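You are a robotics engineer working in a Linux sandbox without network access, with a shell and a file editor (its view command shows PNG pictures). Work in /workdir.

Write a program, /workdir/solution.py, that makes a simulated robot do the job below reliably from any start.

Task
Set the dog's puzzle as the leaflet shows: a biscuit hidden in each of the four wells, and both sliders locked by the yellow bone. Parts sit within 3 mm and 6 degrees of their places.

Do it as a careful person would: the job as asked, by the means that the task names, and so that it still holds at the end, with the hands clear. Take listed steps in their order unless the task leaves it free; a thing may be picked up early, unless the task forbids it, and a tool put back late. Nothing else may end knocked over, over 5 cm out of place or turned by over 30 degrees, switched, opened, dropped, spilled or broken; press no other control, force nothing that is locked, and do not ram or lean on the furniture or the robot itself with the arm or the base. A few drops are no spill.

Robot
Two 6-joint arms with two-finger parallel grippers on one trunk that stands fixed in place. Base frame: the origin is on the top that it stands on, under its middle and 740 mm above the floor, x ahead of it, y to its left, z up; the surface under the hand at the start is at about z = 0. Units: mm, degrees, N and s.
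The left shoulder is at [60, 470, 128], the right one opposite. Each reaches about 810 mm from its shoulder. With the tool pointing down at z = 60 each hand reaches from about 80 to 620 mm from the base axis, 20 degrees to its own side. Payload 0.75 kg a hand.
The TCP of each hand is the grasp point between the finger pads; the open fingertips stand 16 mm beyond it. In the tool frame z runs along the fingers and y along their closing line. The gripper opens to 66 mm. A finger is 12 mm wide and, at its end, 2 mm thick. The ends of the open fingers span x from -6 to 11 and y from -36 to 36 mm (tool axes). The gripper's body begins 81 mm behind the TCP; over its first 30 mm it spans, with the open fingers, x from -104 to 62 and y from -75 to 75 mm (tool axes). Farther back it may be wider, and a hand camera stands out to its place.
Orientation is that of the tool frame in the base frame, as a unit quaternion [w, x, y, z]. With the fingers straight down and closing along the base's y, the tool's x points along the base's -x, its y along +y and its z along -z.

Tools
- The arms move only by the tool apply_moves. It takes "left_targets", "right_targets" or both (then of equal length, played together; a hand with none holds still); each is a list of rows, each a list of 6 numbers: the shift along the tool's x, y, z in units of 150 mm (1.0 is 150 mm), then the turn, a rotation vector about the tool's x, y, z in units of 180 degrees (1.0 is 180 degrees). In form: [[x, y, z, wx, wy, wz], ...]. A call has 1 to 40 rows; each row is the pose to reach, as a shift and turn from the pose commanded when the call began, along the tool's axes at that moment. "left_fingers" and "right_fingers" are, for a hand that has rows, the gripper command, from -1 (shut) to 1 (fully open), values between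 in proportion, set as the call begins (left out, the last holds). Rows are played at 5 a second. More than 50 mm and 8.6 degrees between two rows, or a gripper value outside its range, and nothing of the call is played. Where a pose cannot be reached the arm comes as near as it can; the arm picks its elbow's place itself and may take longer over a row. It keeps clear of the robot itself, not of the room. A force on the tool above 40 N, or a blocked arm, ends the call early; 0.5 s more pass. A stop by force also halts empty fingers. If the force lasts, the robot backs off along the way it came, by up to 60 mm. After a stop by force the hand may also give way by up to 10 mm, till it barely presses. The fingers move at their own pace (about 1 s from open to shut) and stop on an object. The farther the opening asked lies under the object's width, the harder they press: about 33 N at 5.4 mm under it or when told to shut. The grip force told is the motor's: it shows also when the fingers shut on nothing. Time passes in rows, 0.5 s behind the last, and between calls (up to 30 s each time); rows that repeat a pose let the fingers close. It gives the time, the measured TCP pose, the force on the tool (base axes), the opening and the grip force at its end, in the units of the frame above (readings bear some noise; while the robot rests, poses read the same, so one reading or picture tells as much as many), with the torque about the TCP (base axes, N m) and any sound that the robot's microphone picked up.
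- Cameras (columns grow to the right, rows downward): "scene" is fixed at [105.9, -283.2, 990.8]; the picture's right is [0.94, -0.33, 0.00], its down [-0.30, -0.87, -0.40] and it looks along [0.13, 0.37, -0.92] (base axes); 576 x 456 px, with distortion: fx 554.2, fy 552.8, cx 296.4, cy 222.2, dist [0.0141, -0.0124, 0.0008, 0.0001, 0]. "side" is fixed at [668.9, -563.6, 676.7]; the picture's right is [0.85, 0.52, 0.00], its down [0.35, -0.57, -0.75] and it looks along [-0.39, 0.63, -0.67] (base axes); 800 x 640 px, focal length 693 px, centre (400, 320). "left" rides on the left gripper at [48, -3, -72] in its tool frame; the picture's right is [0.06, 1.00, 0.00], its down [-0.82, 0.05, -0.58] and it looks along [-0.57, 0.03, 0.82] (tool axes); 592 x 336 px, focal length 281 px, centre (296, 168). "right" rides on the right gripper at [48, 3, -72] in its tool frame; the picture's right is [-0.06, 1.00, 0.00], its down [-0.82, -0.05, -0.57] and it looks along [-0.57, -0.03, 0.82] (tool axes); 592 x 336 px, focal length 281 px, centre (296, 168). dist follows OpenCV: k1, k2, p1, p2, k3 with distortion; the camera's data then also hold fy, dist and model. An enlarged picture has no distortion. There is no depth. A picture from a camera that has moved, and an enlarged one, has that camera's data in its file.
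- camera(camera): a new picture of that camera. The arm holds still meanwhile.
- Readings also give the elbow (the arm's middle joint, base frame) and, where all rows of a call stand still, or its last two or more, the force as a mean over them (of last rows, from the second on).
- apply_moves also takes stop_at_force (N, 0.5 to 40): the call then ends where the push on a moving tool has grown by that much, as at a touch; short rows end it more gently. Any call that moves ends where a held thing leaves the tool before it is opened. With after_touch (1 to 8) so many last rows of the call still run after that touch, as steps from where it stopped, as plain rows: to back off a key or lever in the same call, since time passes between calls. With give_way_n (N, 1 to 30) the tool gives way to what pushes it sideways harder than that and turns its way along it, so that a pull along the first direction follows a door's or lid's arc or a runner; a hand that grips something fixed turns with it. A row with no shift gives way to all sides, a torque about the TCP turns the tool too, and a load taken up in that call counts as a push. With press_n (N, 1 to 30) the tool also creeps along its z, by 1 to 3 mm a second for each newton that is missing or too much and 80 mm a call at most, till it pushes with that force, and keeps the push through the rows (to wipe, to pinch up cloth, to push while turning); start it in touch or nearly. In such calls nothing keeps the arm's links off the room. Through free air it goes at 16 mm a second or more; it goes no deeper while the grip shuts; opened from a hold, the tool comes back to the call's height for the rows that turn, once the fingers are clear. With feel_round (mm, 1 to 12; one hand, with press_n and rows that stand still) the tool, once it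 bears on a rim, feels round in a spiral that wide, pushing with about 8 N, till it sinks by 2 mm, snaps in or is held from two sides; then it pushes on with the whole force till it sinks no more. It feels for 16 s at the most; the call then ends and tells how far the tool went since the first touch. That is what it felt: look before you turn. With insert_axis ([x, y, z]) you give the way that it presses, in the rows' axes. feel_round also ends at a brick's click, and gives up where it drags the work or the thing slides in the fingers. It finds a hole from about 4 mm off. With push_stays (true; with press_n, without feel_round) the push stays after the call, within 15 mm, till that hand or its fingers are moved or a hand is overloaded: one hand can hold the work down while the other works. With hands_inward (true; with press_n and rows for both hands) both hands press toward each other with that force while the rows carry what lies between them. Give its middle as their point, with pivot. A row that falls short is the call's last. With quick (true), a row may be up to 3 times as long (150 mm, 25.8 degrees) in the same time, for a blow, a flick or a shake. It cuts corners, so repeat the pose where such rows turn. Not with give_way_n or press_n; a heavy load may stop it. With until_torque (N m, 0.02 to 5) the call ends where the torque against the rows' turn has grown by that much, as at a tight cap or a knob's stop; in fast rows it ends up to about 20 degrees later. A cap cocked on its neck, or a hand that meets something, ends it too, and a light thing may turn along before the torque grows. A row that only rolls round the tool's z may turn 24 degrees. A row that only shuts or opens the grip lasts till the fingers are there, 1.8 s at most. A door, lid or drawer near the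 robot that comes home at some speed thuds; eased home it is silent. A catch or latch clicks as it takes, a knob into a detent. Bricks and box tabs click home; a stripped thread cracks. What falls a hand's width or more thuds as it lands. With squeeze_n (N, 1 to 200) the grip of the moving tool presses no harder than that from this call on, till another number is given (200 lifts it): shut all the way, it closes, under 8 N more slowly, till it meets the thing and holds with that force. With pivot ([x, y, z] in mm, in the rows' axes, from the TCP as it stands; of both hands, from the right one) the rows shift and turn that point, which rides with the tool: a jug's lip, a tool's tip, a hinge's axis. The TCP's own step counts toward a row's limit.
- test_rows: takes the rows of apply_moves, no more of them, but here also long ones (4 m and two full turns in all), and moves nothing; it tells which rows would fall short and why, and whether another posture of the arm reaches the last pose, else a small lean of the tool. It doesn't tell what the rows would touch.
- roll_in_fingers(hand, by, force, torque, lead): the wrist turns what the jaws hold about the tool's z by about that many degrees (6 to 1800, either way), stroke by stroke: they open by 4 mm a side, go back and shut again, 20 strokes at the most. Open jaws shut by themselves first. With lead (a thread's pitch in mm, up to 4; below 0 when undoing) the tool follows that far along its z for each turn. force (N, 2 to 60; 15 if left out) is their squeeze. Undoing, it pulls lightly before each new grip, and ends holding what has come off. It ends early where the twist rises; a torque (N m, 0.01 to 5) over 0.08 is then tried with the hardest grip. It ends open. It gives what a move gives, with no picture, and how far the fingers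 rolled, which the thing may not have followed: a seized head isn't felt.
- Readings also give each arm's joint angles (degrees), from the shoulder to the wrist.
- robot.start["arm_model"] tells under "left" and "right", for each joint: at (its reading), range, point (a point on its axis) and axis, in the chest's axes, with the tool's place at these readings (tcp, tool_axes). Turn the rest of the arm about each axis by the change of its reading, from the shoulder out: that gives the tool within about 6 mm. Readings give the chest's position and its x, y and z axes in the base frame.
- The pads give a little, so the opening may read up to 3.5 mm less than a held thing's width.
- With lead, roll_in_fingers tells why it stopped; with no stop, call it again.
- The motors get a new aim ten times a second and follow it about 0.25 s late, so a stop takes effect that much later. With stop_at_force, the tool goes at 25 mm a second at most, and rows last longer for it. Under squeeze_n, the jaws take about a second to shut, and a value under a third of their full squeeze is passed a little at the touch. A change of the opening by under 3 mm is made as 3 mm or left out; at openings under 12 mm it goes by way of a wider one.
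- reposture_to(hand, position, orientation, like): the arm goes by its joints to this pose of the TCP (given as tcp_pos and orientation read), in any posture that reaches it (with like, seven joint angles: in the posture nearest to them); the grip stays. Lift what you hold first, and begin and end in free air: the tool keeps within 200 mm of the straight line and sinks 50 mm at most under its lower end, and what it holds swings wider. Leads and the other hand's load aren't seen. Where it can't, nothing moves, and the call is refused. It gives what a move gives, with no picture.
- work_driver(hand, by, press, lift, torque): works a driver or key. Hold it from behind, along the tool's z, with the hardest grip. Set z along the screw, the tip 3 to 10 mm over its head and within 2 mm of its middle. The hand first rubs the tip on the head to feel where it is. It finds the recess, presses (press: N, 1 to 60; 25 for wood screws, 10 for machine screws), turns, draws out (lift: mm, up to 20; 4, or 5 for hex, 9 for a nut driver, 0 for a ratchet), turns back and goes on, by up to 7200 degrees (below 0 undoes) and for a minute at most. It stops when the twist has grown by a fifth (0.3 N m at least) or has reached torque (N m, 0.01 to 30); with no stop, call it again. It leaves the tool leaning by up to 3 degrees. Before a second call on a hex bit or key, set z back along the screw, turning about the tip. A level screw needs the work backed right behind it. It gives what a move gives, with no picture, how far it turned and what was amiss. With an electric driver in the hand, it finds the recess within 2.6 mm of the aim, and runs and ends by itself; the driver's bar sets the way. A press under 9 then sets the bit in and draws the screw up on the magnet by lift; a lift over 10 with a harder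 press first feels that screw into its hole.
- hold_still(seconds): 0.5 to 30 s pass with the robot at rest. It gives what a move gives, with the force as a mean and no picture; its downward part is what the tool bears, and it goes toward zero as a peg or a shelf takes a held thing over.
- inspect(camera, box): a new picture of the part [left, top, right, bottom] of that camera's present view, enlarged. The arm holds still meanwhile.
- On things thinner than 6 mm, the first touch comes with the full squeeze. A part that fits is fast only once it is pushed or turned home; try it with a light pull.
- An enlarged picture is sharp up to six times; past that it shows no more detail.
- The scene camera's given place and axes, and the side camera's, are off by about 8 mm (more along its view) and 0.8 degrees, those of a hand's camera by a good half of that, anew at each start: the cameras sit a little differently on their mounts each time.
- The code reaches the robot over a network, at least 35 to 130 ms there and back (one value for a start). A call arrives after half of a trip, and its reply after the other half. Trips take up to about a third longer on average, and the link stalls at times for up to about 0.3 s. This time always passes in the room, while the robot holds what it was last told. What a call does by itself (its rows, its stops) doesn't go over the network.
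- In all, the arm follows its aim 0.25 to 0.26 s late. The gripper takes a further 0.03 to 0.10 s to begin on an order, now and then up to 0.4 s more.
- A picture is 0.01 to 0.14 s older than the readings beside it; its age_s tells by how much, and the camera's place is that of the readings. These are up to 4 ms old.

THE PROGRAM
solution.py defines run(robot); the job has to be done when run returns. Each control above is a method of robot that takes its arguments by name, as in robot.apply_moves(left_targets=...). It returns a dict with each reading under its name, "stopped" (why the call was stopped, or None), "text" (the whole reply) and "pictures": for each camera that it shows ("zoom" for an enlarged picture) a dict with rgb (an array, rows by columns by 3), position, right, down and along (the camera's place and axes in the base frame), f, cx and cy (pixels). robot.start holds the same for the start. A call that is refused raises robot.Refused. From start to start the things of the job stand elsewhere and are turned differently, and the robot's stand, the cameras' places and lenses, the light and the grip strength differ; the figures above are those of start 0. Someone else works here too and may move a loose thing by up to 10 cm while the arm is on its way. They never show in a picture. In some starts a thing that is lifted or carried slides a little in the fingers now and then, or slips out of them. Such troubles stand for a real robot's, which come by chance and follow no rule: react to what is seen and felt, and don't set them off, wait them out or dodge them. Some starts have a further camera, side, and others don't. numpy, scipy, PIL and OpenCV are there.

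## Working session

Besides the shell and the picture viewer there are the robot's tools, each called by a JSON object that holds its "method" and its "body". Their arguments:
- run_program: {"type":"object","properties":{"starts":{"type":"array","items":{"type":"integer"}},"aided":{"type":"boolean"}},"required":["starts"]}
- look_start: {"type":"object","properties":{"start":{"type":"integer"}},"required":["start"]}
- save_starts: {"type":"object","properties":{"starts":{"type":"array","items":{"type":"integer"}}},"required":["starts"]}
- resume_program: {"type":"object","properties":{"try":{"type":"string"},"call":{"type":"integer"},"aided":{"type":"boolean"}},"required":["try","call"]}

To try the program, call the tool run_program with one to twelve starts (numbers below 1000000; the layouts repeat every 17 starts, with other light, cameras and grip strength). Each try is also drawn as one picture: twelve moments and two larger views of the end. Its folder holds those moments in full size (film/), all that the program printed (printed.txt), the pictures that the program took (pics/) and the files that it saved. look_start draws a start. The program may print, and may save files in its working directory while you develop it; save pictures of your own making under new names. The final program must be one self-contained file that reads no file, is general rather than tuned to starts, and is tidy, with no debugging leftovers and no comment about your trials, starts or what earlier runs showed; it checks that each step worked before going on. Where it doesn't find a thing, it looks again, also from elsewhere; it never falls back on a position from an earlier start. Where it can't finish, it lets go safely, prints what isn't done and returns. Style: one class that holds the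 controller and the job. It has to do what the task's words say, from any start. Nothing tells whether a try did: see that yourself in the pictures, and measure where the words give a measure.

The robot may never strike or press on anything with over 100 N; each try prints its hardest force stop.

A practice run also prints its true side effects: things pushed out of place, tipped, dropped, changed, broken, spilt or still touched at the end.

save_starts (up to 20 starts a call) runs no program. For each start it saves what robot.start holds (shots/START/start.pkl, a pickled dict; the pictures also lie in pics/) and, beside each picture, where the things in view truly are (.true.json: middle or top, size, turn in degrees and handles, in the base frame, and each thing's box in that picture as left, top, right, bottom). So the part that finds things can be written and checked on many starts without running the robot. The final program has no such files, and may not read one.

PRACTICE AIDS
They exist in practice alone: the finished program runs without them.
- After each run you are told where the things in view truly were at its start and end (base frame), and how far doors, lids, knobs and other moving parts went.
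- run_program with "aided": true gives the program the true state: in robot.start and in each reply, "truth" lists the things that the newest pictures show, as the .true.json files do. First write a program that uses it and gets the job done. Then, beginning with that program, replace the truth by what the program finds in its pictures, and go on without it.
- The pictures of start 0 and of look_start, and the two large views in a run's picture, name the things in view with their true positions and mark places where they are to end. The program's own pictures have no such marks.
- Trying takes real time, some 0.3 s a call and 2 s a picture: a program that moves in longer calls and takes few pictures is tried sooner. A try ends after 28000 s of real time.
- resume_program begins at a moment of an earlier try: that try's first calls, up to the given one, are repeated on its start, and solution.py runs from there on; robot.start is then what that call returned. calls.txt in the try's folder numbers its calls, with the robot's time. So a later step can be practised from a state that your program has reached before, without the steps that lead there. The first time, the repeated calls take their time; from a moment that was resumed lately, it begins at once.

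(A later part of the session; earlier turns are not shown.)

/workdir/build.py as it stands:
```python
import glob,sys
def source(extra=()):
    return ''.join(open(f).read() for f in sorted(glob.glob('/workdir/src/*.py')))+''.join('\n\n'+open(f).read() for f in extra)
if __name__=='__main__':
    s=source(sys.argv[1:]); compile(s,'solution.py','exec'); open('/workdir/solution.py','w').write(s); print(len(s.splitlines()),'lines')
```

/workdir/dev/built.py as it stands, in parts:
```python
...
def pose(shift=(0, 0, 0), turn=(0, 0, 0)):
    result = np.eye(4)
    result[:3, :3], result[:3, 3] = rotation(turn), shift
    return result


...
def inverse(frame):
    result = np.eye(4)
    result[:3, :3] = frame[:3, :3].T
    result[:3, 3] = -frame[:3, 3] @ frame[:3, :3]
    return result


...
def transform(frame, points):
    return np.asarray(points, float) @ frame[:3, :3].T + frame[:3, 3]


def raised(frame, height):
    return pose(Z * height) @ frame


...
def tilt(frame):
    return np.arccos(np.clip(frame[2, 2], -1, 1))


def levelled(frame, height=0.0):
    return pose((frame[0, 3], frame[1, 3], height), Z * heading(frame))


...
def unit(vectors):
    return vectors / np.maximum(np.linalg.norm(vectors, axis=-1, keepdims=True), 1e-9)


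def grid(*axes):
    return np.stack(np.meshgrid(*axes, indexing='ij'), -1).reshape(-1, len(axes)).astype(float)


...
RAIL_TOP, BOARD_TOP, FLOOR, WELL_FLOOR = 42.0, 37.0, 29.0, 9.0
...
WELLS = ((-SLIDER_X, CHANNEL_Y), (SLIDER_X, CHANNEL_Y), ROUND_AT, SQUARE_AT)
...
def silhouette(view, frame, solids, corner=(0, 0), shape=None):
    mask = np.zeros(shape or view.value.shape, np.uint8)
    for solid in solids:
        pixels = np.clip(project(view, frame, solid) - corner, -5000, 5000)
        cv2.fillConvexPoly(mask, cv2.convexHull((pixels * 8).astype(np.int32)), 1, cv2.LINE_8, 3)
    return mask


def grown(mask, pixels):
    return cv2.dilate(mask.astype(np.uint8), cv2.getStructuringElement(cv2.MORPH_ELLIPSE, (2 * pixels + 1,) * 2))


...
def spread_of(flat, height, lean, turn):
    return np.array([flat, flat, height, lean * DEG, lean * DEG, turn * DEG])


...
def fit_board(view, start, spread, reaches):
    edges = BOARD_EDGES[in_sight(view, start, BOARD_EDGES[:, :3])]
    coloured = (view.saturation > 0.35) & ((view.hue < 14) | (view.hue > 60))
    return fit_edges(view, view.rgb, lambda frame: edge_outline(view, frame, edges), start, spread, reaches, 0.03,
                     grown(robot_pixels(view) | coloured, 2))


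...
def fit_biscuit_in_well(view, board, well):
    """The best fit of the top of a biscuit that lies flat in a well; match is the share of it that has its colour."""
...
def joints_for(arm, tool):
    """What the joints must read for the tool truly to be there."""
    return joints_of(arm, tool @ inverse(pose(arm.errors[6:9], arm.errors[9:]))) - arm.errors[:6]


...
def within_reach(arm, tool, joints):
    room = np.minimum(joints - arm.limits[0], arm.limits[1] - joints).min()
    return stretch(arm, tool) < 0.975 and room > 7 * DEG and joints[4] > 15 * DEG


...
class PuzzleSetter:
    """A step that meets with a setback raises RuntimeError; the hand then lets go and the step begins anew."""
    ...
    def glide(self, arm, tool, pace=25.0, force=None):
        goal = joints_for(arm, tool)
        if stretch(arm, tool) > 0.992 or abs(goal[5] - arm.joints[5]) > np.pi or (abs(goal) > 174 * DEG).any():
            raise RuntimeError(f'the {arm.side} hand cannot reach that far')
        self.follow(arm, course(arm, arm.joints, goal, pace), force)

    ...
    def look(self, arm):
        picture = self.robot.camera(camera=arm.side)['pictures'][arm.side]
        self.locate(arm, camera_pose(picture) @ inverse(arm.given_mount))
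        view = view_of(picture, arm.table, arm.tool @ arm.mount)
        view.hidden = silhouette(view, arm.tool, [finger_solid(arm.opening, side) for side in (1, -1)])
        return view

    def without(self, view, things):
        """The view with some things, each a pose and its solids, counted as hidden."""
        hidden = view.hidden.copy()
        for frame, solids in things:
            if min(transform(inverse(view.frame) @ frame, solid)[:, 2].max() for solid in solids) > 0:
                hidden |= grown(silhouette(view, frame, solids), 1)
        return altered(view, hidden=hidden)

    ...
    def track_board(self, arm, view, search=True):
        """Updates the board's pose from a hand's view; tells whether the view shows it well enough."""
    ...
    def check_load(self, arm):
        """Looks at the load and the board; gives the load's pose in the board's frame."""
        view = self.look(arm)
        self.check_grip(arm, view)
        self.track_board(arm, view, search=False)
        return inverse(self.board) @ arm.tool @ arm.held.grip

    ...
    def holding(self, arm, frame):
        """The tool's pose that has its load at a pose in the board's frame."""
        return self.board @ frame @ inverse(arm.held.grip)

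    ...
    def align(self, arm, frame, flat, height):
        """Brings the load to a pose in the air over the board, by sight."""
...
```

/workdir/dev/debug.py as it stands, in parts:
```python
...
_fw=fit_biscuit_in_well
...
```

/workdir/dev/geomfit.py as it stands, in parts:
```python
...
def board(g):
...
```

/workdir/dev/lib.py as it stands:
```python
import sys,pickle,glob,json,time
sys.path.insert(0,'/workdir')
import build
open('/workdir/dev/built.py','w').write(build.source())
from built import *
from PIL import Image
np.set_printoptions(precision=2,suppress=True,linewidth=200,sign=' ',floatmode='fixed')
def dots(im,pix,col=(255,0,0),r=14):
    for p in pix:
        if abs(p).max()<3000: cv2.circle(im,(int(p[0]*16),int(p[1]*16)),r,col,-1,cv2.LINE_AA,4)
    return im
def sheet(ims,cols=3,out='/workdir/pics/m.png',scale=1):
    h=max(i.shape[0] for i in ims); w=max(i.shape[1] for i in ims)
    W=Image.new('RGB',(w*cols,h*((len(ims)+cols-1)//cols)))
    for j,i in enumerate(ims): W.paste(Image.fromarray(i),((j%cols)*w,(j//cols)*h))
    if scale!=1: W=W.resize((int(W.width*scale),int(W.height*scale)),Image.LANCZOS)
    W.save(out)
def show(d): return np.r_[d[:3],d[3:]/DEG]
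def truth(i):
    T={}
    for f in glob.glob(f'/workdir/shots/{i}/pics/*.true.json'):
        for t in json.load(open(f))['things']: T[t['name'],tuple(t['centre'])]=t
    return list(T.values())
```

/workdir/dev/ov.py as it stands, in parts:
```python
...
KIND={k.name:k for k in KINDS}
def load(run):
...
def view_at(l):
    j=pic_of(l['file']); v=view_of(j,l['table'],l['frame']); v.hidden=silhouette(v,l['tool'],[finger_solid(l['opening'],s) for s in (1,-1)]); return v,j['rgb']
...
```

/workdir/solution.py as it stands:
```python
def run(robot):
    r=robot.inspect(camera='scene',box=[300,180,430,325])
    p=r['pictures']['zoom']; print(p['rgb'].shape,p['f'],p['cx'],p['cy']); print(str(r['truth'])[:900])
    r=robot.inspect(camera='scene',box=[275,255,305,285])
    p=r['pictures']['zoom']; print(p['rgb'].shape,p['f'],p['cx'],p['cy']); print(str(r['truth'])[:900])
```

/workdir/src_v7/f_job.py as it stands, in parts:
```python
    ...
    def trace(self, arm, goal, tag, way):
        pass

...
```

```bash
cd /workdir/dev && cat > drift.py <<'EOF'
from lib import *
import ov,re
from multiprocessing import Pool
def one(run):
    L,m=ov.load(run); T=open(f'/workdir/runs/{run}/trace.txt').read().splitlines()
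    ev=[]; kind=None
    for l in T:
        c=int(l.split()[0])
        if 'PLAN' in l: kind=l.split()[3]
        if 'stage miss' in l and kind!='biscuit': ev.append((c,kind))
        if 'centre from' in l: ev.append((c+12,'centre'))
    res=[]
    for c,l in sorted(L.items()):
        if l['board'] is None or not l['placed']: continue
        v,_=ov.view_at(l)
        hid=v.hidden.copy()
        things=[(l['board']@p,ov.KIND[n].solids) for n,p in l['placed'] if n!='biscuit']
        if l['held']: things.append((l['tool']@l['held'][1],ov.KIND[l['held'][0]].solids))
        for fr,s in things:
            if min(transform(inverse(v.frame)@fr,x)[:,2].max() for x in s)>0: hid|=grown(silhouette(v,fr,s),2)
        v.hidden=hid
        f=fit_board(v,levelled(l['board']),spread_of(8,1,0.3,4),(20,14,9,6,4,2,2))
        if f.share<0.8 or f.count<120: continue
        o={}
        for k,w in enumerate(WELLS):
            if not any(n=='biscuit' and np.hypot(*(p[:2,3]-w))<8 for n,p in l['placed']): continue
            g=fit_biscuit_in_well(v,f.pose,pose((*w,WELL_FLOOR)))
            if g.share>0.85 and g.count>=26 and g.match>0.6: o[k]=((inverse(f.pose)@g.pose)[:2,3]-w,g.count)
        res.append((c,l['side'],f.pose,o,[(n,p[:2,3]) for n,p in l['placed']]))
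    return run,ev,res
if __name__=='__main__':
    runs=[d.split('/')[-1] for a in sys.argv[1:] for d in sorted(glob.glob(f'/workdir/runs/{a}_start*'))]
    cv2.setNumThreads(1)
    pickle.dump(Pool(2).map(one,runs,1),open('/tmp/drift_'+'_'.join(sys.argv[1:])+'.pkl','wb'))
EOF
cat > drift2.py <<'EOF'
import pickle,sys,numpy as np,collections
np.set_printoptions(precision=2,suppress=True)
D=collections.defaultdict(list)
for run,ev,res in pickle.load(open(sys.argv[1],'rb')):
    ev=list(ev); n0=0
    for a,b in zip(res,res[1:]):
        na,nb=(sum(n=='slider' and abs(p[0])>30 for n,p in r[4]) for r in (a,b))
        if nb>na: ev.append((b[0]-1,'push%d'%nb))
    for k in range(4):
        S=[(c,o[k][0]) for c,_,_,o,_ in res if k in o]
        for (c0,p0),(c1,p1) in zip(S,S[1:]):
            lab=sorted({e for c,e in ev if c0<c<=c1})
            if 'centre' in lab: continue
            D['+'.join(lab) or 'none'].append((*(p1-p0),k,run,c0,c1))
for lab,v in sorted(D.items(),key=lambda e:-len(e[1])):
    a=np.array([x[:2] for x in v]); n=np.linalg.norm(a,axis=1)
    if len(v)>=4: print(lab.ljust(22),len(v),'mean',a.mean(0),'rms %.2f'%np.sqrt((n**2).mean()),'med %.2f'%np.median(n),'>1.5: %.3f'%(n>1.5).mean(),np.sort(n)[-5:])
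EOF
time python3 drift.py 025 026 029 && python3 drift2.py /tmp/drift_025_026_029.pkl
```

```text
none                   600 mean [-0.02  0.02] rms 0.64 med 0.36 >1.5: 0.023 [1.95 2.12 2.23 2.35 3.04]
push1                  71 mean [0.39 0.05] rms 0.98 med 0.60 >1.5: 0.070 [1.79 2.11 2.48 2.54 4.19]
push2                  43 mean [-0.19 -0.47] rms 0.97 med 0.84 >1.5: 0.093 [1.46 1.55 1.81 1.95 2.15]
slider                 13 mean [-0.31  0.26] rms 0.86 med 0.42 >1.5: 0.154 [0.72 0.83 1.48 1.51 1.73]
real	0m52.336s
user	1m36.449s
sys	0m1.054s
```

```bash
cd /workdir/dev && grep -c "stage miss" ../runs/025_start61/trace.txt ../runs/026_start73/trace.txt ../runs/029_start1001/trace.txt; awk '$1>=225 && $1<=300' ../runs/026_start73/trace.txt | grep -v "boardfit\|  fit " | cut -c1-150 | head -90
```

```text
../runs/025_start61/trace.txt:0
../runs/026_start73/trace.txt:0
../runs/029_start1001/trace.txt:26
 225  319.2     board True [-0.0 1.0 0.2 -0.1 0.0 0.1]
 227  323.0       travel 14 miss [-0.6 0.9 0.3] low 49 stretch 0.82
 227  323.0     settle True 0 calls miss [-0.6 0.9 2.3] [0.1 -0.1 -0.3]
 228  324.8       glide 6 miss [0.6 0.5 0.3] stretch 0.81
 228  324.8     settle True 0 calls miss [0.6 0.5 0.3] [0.2 -0.1 -0.3]
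 236  334.9     settle True 7 calls miss [-0.1 0.2 0.5] [-0.1 -0.0 0.2]
 237  336.7       glide 6 miss [-5.1 -1.7 -1.2] stretch 0.81
 238  337.9       glide 18 miss [0.1 -0.6 0.6] stretch 0.83
 240  340.8       travel 20 miss [-0.3 -0.1 -1.3] low 90 stretch 0.84
 241  340.8     board True [0.0 0.5 0.2 -0.1 0.0 -0.0]
 241  340.8   INSPECT biscuit share 1.00 n 40 hug 0.00 afloat 0 [0.1 1.8 0.0 0.0 -0.0 0.0] true [-0.8 1.7 0.0] tilt 0 yaw 0
 241  340.8 NOTE centred to [0.1 1.8]
 241  340.8 NOTE centre from [0.1 1.8]
 243  343.2       travel 36 miss [0.4 0.9 -0.5] low 98 stretch 0.85
 244  343.2     board True [-0.2 -0.1 0.1 -0.1 0.0 -0.0]
 246  347.1       travel 14 miss [-0.6 -0.3 0.9] low 49 stretch 0.82
 246  347.1     settle True 0 calls miss [-0.6 -0.3 2.9] [-0.4 -0.0 0.3]
 247  348.9       glide 6 miss [-0.5 -0.4 -0.5] stretch 0.81
 247  348.9     settle True 0 calls miss [-0.5 -0.4 -0.5] [-0.1 0.1 -0.2]
 255  358.7     settle True 7 calls miss [0.0 -0.7 0.7] [-0.3 -0.1 0.1]
 256  360.5       glide 6 miss [4.2 1.3 0.7] stretch 0.81
 257  361.7       glide 18 miss [0.4 -0.1 1.9] stretch 0.83
 259  364.6       travel 20 miss [0.2 -0.8 0.5] low 91 stretch 0.84
 260  364.6     board True [0.2 -0.1 0.0 -0.1 0.0 0.0]
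 260  364.6   INSPECT biscuit share 0.97 n 39 hug 0.00 afloat 0 [-0.8 0.5 0.0 -0.0 -0.0 -0.0] true [-0.9 0.3 0.0] tilt 0 yaw 0
 260  364.6 NOTE centred to [-0.8 0.5]
 260  364.6 PLAN slider left [479 97] -> [-56 -40]  yaw 195 lean 20 cost 3.1
 262  370.9       travel 36 miss [-1.0 3.9 -4.5] low 76 stretch 0.78
 264  373.0       travel 16 miss [0.6 0.5 -1.5] low 46 stretch 0.84
 266  374.2     settle True 0 calls miss [2.1 -1.3 -2.7] [0.1 -0.1 -0.2]
 267  376.0       glide 7 miss [-1.7 0.8 -0.2] stretch 0.83
 275  384.8     settle True 7 calls miss [-0.0 -0.5 1.1] [-0.5 -0.2 -0.3]
 278  387.4   picked span 18.9 grip err [0.6 0.0 -0.8 -0.1 -0.5 0.1]
 279  389.6       glide 18 miss [-1.1 0.3 -1.8] stretch 0.86
 280  393.3       travel 28 miss [-2.9 -1.5 4.9] low 77 stretch 0.71
 281  393.3     grip change [-0.6 -0.2 -1.1 0.3 -0.3 0.2] 18.9
 281  393.3     board True [0.9 -1.1 -0.3 -0.2 -0.0 0.1]
 282  395.3       travel 14 miss [-2.8 1.1 -0.6] low 53 stretch 0.71
 283  396.5       glide 10 miss [-0.6 2.2 -1.5] stretch 0.71
 283  396.5     settle True 1 calls miss [-0.7 2.3 -1.5] [0.4 0.1 -0.1]
 284  396.5     grip change [0.1 0.0 0.2 -0.2 -0.2 -0.0] 18.9
 284  396.5     board True [-0.1 -0.4 -0.0 -0.3 0.0 -0.0]
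 285  397.9     settle True 1 calls miss [0.4 -0.2 -1.2] [0.3 -0.2 -0.1]
 286  397.9     grip change [0.0 0.0 0.1 -0.2 -0.0 0.0] 18.9
 286  397.9     board True [0.1 -0.1 -0.2 -0.3 0.0 0.0]
 287  399.5     stage at [-2.5 4.3 6.9] rot [4.9 4.0 0.6] way [1.0 -1.0 0.0] lead [-0.3 0.4 0.2 -0.2 -1.2 0.4]
 288  401.0     stage at [1.7 3.0 8.3] rot [4.9 4.8 0.4] way [1.0 -1.0 0.0] lead [0.2 -1.7 -0.0 -0.2 -0.6 0.3]
 289  402.2     stage at [1.6 2.3 7.0] rot [4.7 4.9 0.3] way [1.0 -1.0 0.0] lead [0.1 1.0 -0.0 -0.1 -1.0 0.2]
 290  403.4     stage at [1.6 -0.7 6.2] rot [5.4 5.3 0.4] way [1.0 -1.0 0.0] lead [-0.4 -1.3 -0.1 0.2 -0.2 -0.7]
 291  404.6     stage at [1.8 -1.3 2.8] rot [5.2 4.9 0.3] way [1.0 -1.0 0.0] lead [-0.3 0.9 -0.7 -0.5 -0.1 -0.3]
 292  408.5     stage at [1.5 -0.5 -0.5] rot [-0.2 -0.3 -0.3] way [1.0 -1.0 0.0] lead [-0.1 0.8 -0.6 -0.3 -0.6 0.3]
 293  408.5     grip change [0.7 0.2 0.4 -0.9 0.4 -0.5] 18.9
 293  408.5     board True [1.0 -0.3 -0.1 -0.2 -0.1 0.4]
 293  408.5     seen at [0.9 -0.1 -0.3] rot [-1.2 0.2 -1.3] way [1.0 -1.0 0.0] lead [-0.1 0.8 -0.6 -0.2 -0.5 0.3]
 295  410.9       glide 18 miss [0.3 -1.0 -1.5] stretch 0.74
 297  413.8       travel 20 miss [0.8 -0.5 2.3] low 112 stretch 0.71
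 298  413.8     board True [0.1 0.5 -0.3 -0.2 -0.0 0.1]
 298  413.8   INSPECT slider share 0.92 n 112 hug 0.97 afloat 0 [-0.0 -0.2 -0.4 -0.0 -0.0 -0.5] true [1.4 0.3 0.5] tilt 0 yaw 0
 299  416.9       travel 36 miss [0.5 1.0 -6.2] low 113 stretch 0.92
```

```bash
cd /workdir/dev && sed -i "s/if 'stage miss' in l and/if ('stage miss' in l or 'stage at' in l) and/" drift.py && python3 drift.py 025 026 029 && python3 drift2.py /tmp/drift_025_026_029.pkl; awk '$1>=299 && $1<=322' ../runs/026_start73/trace.txt | grep -v "boardfit\|  fit " | cut -c1-150 | head -90
```

```text
none                   467 mean [-0.01  0.  ] rms 0.57 med 0.32 >1.5: 0.009 [1.45 1.56 1.63 1.75 1.78]
slider                 111 mean [-0.11  0.17] rms 0.89 med 0.52 >1.5: 0.099 [1.95 2.12 2.23 2.35 3.04]
push1                  49 mean [ 0.33 -0.03] rms 0.68 med 0.43 >1.5: 0.020 [1.15 1.26 1.29 1.39 1.79]
push2                  29 mean [-0.27 -0.44] rms 0.92 med 0.87 >1.5: 0.034 [1.32 1.39 1.44 1.46 1.95]
push1+slider           24 mean [0.56 0.3 ] rms 1.47 med 0.88 >1.5: 0.208 [2.11 2.15 2.48 2.54 4.19]
bone                   23 mean [ 0.3  -0.14] rms 0.65 med 0.51 >1.5: 0.043 [0.75 0.91 1.02 1.21 1.61]
round                  13 mean [-0.2  -0.19] rms 0.58 med 0.37 >1.5: 0.000 [0.58 0.78 0.81 0.81 1.29]
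bone+push2             10 mean [ 0.4  -0.88] rms 1.21 med 0.96 >1.5: 0.300 [0.98 1.22 1.55 1.81 1.88]
push2+slider           6 mean [-0.43 -0.27] rms 0.97 med 0.47 >1.5: 0.167 [0.23 0.4  0.53 0.76 2.15]
bone+round             5 mean [-0.15 -0.39] rms 0.74 med 0.54 >1.5: 0.000 [0.41 0.53 0.54 0.6  1.28]
 299  416.9       travel 36 miss [0.5 1.0 -6.2] low 113 stretch 0.92
 301  417.7     board True [0.3 -0.3 0.2 0.1 -0.0 -0.2]
 301  417.7   INSPECT biscuit share 1.00 n 40 hug 0.00 afloat 0 [-0.7 0.2 0.0 -0.0 0.0 -0.0] true [-0.4 0.2 0.0] tilt 0 yaw -0
 303  421.1       travel 36 miss [2.0 0.4 3.0] low 122 stretch 0.74
 304  421.1     board True [-0.2 0.9 -0.0 -0.1 0.0 0.1]
 306  424.9       travel 14 miss [1.1 -2.9 1.5] low 77 stretch 0.75
 307  426.1     settle True 1 calls miss [-0.7 0.7 -2.2] [0.1 0.1 0.1]
 308  428.0       glide 7 miss [1.0 1.4 1.0] stretch 0.74
 308  428.0     settle True 0 calls miss [1.0 1.4 1.0] [0.2 -0.2 0.2]
 309  430.2       glide 6 miss [-1.7 2.0 -2.3] stretch 0.78
 310  430.2     board True [-0.3 -0.8 0.1 -0.1 0.0 0.0]
 311  432.4       glide 6 miss [0.6 0.2 -0.9] stretch 0.81
 312  432.4     board True [0.3 -0.0 0.2 -0.0 -0.0 -0.1]
 313  434.6       glide 6 miss [-1.6 1.7 0.8] stretch 0.84
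 314  434.6     board True [-0.1 -0.4 0.1 -0.0 -0.0 0.0]
 318  439.7     settle True 4 calls miss [-1.3 -0.8 -1.4] [0.4 0.5 -0.3]
 319  441.2       glide 7 miss [2.2 -0.6 -1.3] stretch 0.84
 320  442.4       glide 18 miss [0.3 -2.0 -0.1] stretch 0.84
 322  445.5       travel 20 miss [0.3 -1.0 2.2] low 118 stretch 0.84
```

```bash
cd /workdir/dev && cat > drift3.py <<'EOF'
import pickle,sys,numpy as np,collections,re
np.set_printoptions(precision=1,suppress=True,floatmode='fixed',sign=' ')
rows=[]
for run,ev,res in pickle.load(open(sys.argv[1],'rb')):
    T=open(f'/workdir/runs/{run}/trace.txt').read().splitlines()
    groups=[]
    for c,k in ev:
        if k!='slider': continue
        if groups and c-groups[-1][-1]<=1: groups[-1].append(c)
        else: groups.append([c])
    for g in groups:
        ds={}
        for k in range(4):
            a=[(c,o[k][0]) for c,_,_,o,_ in res if k in o and g[0]-14<c<g[0]]; b=[(c,o[k][0]) for c,_,_,o,_ in res if k in o and g[-1]<c<g[-1]+20]
            if a and b: ds[k]=np.mean([p for _,p in b],0)-np.mean([p for _,p in a],0)
        st=[l for l in T if 'stage at' in l and g[0]<=int(l.split()[0])<=g[-1]]
        if not ds or not st: continue
        at=np.array([np.array(re.findall(r'\[(.*?)\]',l)[0].split(),float) for l in st]); way=np.array(re.findall(r'\[(.*?)\]',st[0])[2].split(),float)
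        bd=next(l for l in T if 'board True' in l and int(l.split()[0])==g[-1]+1) if any('board True' in l and int(l.split()[0])==g[-1]+1 for l in T) else '[0 0 0 0 0 0]'
        bd=np.array(re.findall(r'\[(.*?)\]',bd)[0].split(),float)
        rows.append((np.sqrt(np.mean([d@d for d in ds.values()])),run,g[0],way[:2],bd[[0,1,5]],at,ds))
for r in sorted(rows,key=lambda r:-r[0]):
    print('%.1f'%r[0],r[1][4:],r[2],'way',r[3].astype(int),'brd',r[4],'z',r[5][:,2],'y',r[5][:,1]*r[3][1],' '.join(f'{k}{d}' for k,d in r[6].items()) if r[0]>1 else '')
EOF
python3 drift3.py /tmp/drift_025_026_029.pkl
```

```text
1.9 start66 257 way [ 1 -1] brd [ 1.0 -1.9  0.7] z [11.2  9.1  6.9  3.8  3.5 -1.1] y [-2.9 -3.1 -2.9  0.3  0.5  1.5] 1[-2.0  2.3] 2[ 0.8  0.1] 3[ 0.1 -0.7]
1.4 start77 217 way [ 1 -1] brd [ 1.7 -1.5  1.0] z [ 9.8  7.7  6.2  5.4  1.3 -0.5] y [-2.5 -1.8 -2.0  1.3  2.5  2.9] 1[-0.1  2.5] 2[ 0.1  0.1] 3[ 0.1 -0.1]
0.8 start61 271 way [-1 -1] brd [-0.3 -0.2 -0.2] z [ 7.5  7.4  7.3  6.0  4.0 -0.6] y [-4.0 -3.5 -3.6  1.1  1.1  1.2] 
0.6 start73 287 way [ 1 -1] brd [ 1.0 -0.3  0.4] z [ 6.9  8.3  7.0  6.2  2.8 -0.5] y [-4.3 -3.0 -2.3  0.7  1.3  0.5] 
0.6 start61 341 way [ 1 -1] brd [-0.1 -0.0 -0.0] z [ 8.6  7.3  7.5  5.7  3.7 -0.0] y [-4.0 -2.8 -3.1  1.2  0.9  0.8] 
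0.5 start78 250 way [-1 -1] brd [-1.0 -0.8 -0.8] z [ 7.4  7.6  7.6  6.3  3.6 -0.1] y [-3.4 -3.1 -3.2  1.5  1.5  1.9] 
0.5 start72 307 way [ 1 -1] brd [ 1.1 -2.6  0.7] z [ 5.3  4.1  3.2  4.5  3.3  0.0] y [-0.5 -0.1 -0.8  2.3  1.9  1.9] 
0.5 start79 172 way [-1 -1] brd [-0.4 -0.3 -0.3] z [ 7.0  5.4  3.9  3.5  3.1  0.3] y [-2.8  0.2 -1.2  0.7  0.8  1.0] 
0.5 start62 223 way [-1 -1] brd [-0.6 -0.4 -0.4] z [ 7.6  7.3  6.9  3.5  3.1  0.2] y [-2.8 -2.9 -2.9  1.1  1.4  1.2] 
0.5 start68 170 way [-1 -1] brd [-1.2 -0.5 -0.6] z [ 7.3  7.3  7.2  5.3  2.8 -0.2] y [-4.0 -3.4 -3.3  0.4  0.9  0.1] 
0.4 start83 296 way [ 1  1] brd [ 0.9 -0.3 -0.1] z [ 6.4  6.6  6.6  4.7  4.5  1.6] y [-5.5 -5.1 -5.1  0.2  1.6  1.6] 
0.4 start74 209 way [ 1  1] brd [-0.2 -0.1  0.0] z [11.5  8.4  3.2  3.2  3.0 -0.5] y [-5.3 -3.3 -2.9 -1.6 -1.6 -0.9] 
0.4 start69 302 way [-1  1] brd [ 0.3  0.5  0.0] z [ 10.3   5.2   1.7   1.7   1.8   0.1] y [-2.7 -1.8 -1.5 -0.4 -0.5  0.2] 
0.4 start71 221 way [ 1 -1] brd [ 0.2 -0.3  0.3] z [ 9.9  7.4  7.2  5.6  4.6  0.3] y [-4.4 -2.7 -3.0  0.6  1.0  1.6] 
0.3 start83 233 way [-1  1] brd [-0.2  0.7 -0.1] z [ 8.9  3.9  3.3  3.8  3.4 -1.0] y [-2.0 -0.2 -0.4  0.9  1.2  1.5] 
0.3 start76 168 way [-1 -1] brd [-0.6 -1.3 -0.6] z [11.2  7.0  6.6  2.9  2.7 -0.7] y [-3.7 -1.8 -4.6  2.9  1.3  1.9] 
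0.3 start84 243 way [-1  1] brd [-0.1 -0.1 -0.0] z [ 8.2  7.4  7.3  5.5  2.6 -0.7] y [-1.7 -2.1 -2.3  0.6 -0.0  0.6] 
0.3 start81 260 way [ 1 -1] brd [-0.0 -0.1  0.1] z [10.3  7.7  2.2  3.0  2.2 -0.4] y [-5.6 -2.8 -2.3 -1.4 -1.2 -0.6] 
0.3 start65 215 way [-1  1] brd [-1.3  0.4 -0.6] z [ 8.0  6.8  6.5  6.5  4.5 -0.9] y [-4.1 -3.8 -3.8 -1.8  1.7  1.4] 
0.3 start64 270 way [ 1 -1] brd [ 0.6 -0.6  0.4] z [ 8.9  8.9  6.7  4.8  4.8  1.4] y [-3.4 -3.3 -2.8  0.3  0.6  1.3] 
0.2 start70 245 way [ 1 -1] brd [ 0.3  0.1 -0.1] z [ 5.4  1.9  2.3  2.7  2.8 -1.0] y [-1.9 -0.8 -1.6 -0.8 -0.8 -0.2] 
0.2 start82 182 way [-1  1] brd [ 0.4  0.1 -0.0] z [ 7.0  6.9  6.9  5.5  4.2 -0.5] y [-3.8 -3.2 -3.2  0.2  0.3  0.6] 
0.2 start67 270 way [-1  1] brd [ 0.1  0.1  0.1] z [ 7.5  7.1  6.7  5.2  2.7 -0.5] y [-3.9 -4.7 -3.9  1.0  1.2  0.5] 
0.2 start63 244 way [ 1  1] brd [ 0.2 -0.1  0.1] z [ 8.8  5.6  5.6  5.5  3.6  1.5] y [-2.0 -1.0 -1.1  2.9  3.1  2.3] 
0.2 start74 191 way [-1 -1] brd [-0.7 -1.3  0.0] z [ 8.5  7.2  7.3  7.0  6.6  4.9] y [-2.7 -1.5 -3.4 -1.3 -1.3 -0.8] 
0.1 start67 334 way [-1 -1] brd [ 0.4 -0.6 -0.1] z [ 7.6  9.6  6.8  6.5  4.7  2.4] y [-4.2 -4.2 -4.1 -1.4  0.3  2.6] 
0.1 start79 229 way [ 1  1] brd [ 0.2 -0.2  0.1] z [ 7.2  6.9  4.9  4.5  3.6 -0.2] y [-3.2 -3.1 -2.8  2.3  2.0  1.9] 
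0.1 start66 202 way [-1  1] brd [ 0.1  0.4  0.0] z [ 6.5  6.8  5.8  4.6  4.5 -0.5] y [-4.0 -1.3 -1.8 -0.0  0.1  0.7] 
0.1 start82 235 way [ 1 -1] brd [-0.1 -0.3  0.1] z [ 6.9  6.9  6.3  5.2  3.0 -0.5] y [-4.0 -3.3 -3.6  0.4  0.3  0.1] 
0.1 start78 196 way [ 1 -1] brd [ 0.0 -0.1 -0.0] z [ 7.4  6.8  6.8  6.1  5.2  0.4] y [-3.8 -3.3 -3.5 -1.0 -0.1  0.8] 
0.1 start65 288 way [ 1 -1] brd [-0.4 -0.4  0.1] z [ 9.4  7.9  7.1  5.4  3.0 -1.2] y [-4.3 -3.3 -3.1  1.1  1.0  1.3] 
0.1 start67 351 way [-1  1] brd [-0.5  0.2 -0.1] z [ 7.8  8.1  6.1  5.2  4.9  0.3] y [-4.5 -2.9 -2.4  0.7  0.7  0.8] 
0.0 start63 256 way [ 1 -1] brd [-0.2  0.1 -0.0] z [ 8.8  8.9  8.8  3.6  3.4  0.4] y [-6.9 -7.1 -6.5 -0.3 -0.3 -0.8] 
```

```bash
cd /workdir && cat > dev/exp_ins.py <<'EOF'
_rng=np.random.default_rng(int(time.time()*1000)%100000)
VARIANTS={'A':dict(pace=4,over=(2.5,2.0,1.0),force=3),'slow':dict(pace=1.5,over=(2.5,2.0,1.0),force=3),
          'less':dict(pace=4,over=(1.4,1.2,0.5),force=3),'soft':dict(pace=4,over=(2.5,2.0,1.0),force=1)}
def _measure(s,arm):
    view=s.look(arm); s.track_board(arm,view,search=False)
    v=s.without(view,[(arm.tool@arm.held.grip,arm.held.kind.solids)]); out={}
    for k,w in enumerate(WELLS):
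        g=_fw(v,s.board,pose((*w,WELL_FLOOR)))
        if g.share>0.8 and g.count>=20 and g.match>0.5: out[k]=((inverse(s.board)@g.pose)[:2,3]-w).round(2).tolist()
    T=_TRUTH[0]; b=next(t for t in T if 'board' in t['name']); B=pose((*b['centre'][:2],0),Z*b['yaw']*DEG); tr={}
    for t in T:
        if 'biscuit' in t['name']:
            p=transform(inverse(B),t['centre'])[:2]; k=int(np.linalg.norm(p-np.array(WELLS),axis=1).argmin()); tr[k]=(p-WELLS[k]).round(2).tolist()
    return dict(seen=out,true=tr,board=s.board.copy(),tb=(*b['centre'][:2],b['yaw']))
def _slip(self,arm,goal,way,V):
    kind=arm.held.kind; rim=RAIL_TOP-FLOOR
    def slanted(way, shift, height, share=1.0):
        frame = pose(turn=np.cross(Z, unit(way)) * SLANT * share) @ goal
        frame[:3, 3] = goal[:3, 3] + way * shift + Z * height
        return frame
    tool=self.holding(arm, slanted(way, -ASIDE, rim + 8))
    if not within_reach(arm,tool,joints_for(arm,tool)): return None
    self.align(arm, slanted(way, -ASIDE, rim + 8), 1.0, 3)
    a=_measure(self,arm); o=V['over']; ats=[]
    stages=V.get('stages') or [(-ASIDE, 11.5, 1), (o[0] * X - ASIDE * Y, 10.5, 1), (min(1.5,o[1]) * X - ASIDE * Y, 6.5, 1),(o[0], 5.5, 1), (o[1], 3, 1), (o[2], 0, 0)]
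    for shift, height, share in stages:
        self.glide(arm, self.holding(arm, slanted(way, shift, height, share)), V['pace'], -V['force'] * Z)
        ats.append((inverse(self.board)@arm.tool@arm.held.grip)[:3,3]-goal[:3,3])
    at=self.check_load(arm); b=_measure(self,arm)
    return dict(a=a,b=b,way=way,ats=np.array(ats),ok=bool(at[2, 3] < FLOOR + 3.5 and tilt(at) < 5.5 * DEG),z=at[2,3]-FLOOR,tilt=tilt(at)/DEG,kind=kind.name)
class _Stop(BaseException): pass
_RES=[]
def _insert(self,arm,goal):
    try:
        while len(_RES)<32:
            way=grid((1, -1), (1, -1), (0,))[_rng.integers(4)]; names=list(VARIANTS); _rng.shuffle(names)
            for n in names:
                r=_slip(self,arm,goal,way,VARIANTS[n])
                if r is None: _RES.append(None); break
                r['name']=n; _RES.append(r)
                self.glide(arm,self.holding(arm,raised(goal,2)),3)
                self.glide(arm,self.holding(arm,raised(goal,25)),6)
    except RuntimeError as e: print('ended',e)
    raise _Stop
PuzzleSetter.insert=_insert
_lp=leaflet_places
def leaflet_places():
    p=_lp()
    return p if _rng.random()<.5 else p[:4]+[p[6]]+p[4:6]+p[7:]
_run2=run
def run(robot):
    try: _run2(robot)
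    except _Stop: pass
    pickle.dump([r for r in _RES if r],open('ins.pkl','wb')); print(len(_RES),'insertions'); open('trace.txt','w').write('\n'.join(_TXT)+'\n')
EOF
python3 build.py dev/debug.py dev/exp_ins.py
cat > dev/ins.py <<'EOF'
import pickle,glob,sys,numpy as np,collections
np.set_printoptions(precision=1,suppress=True)
D=collections.defaultdict(list)
for a in sys.argv[1:]:
  for f in glob.glob(f'/workdir/runs/{a}_start*/ins.pkl'):
    for r in pickle.load(open(f,'rb')): D[r['name']].append(r); D[r['name']+' '+r['kind']].append(r)
for n,R in sorted(D.items()):
    seen=np.array([np.subtract(r['b']['seen'][k],r['a']['seen'][k]) for r in R for k in r['a']['seen'] if k in r['b']['seen']]).reshape(-1,2)
    true=np.array([np.subtract(r['b']['true'][k],r['a']['true'][k]) for r in R for k in (0,1) if k in r['b']['true'] and k in r['a']['true']]).reshape(-1,2)
    brd=np.array([np.subtract(r['b']['tb'][:2],r['a']['tb'][:2]) for r in R])
    s,t,b=(np.linalg.norm(x,axis=1) for x in (seen,true,brd))
    print(n.ljust(14),'n',len(R),'ok %.2f'%np.mean([r['ok'] for r in R]),'| board rms %.2f'%np.sqrt((b**2).mean()),'| seen n',len(s),'rms %.2f >1.2: %d'%(np.sqrt((s**2).mean()),(s>1.2).sum()),'| true01 n',len(t),'rms %.2f >1.9: %d'%(np.sqrt((t**2).mean()),(t>1.9).sum()),np.sort(t)[-3:])
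EOF
```

```text
1951 lines
```

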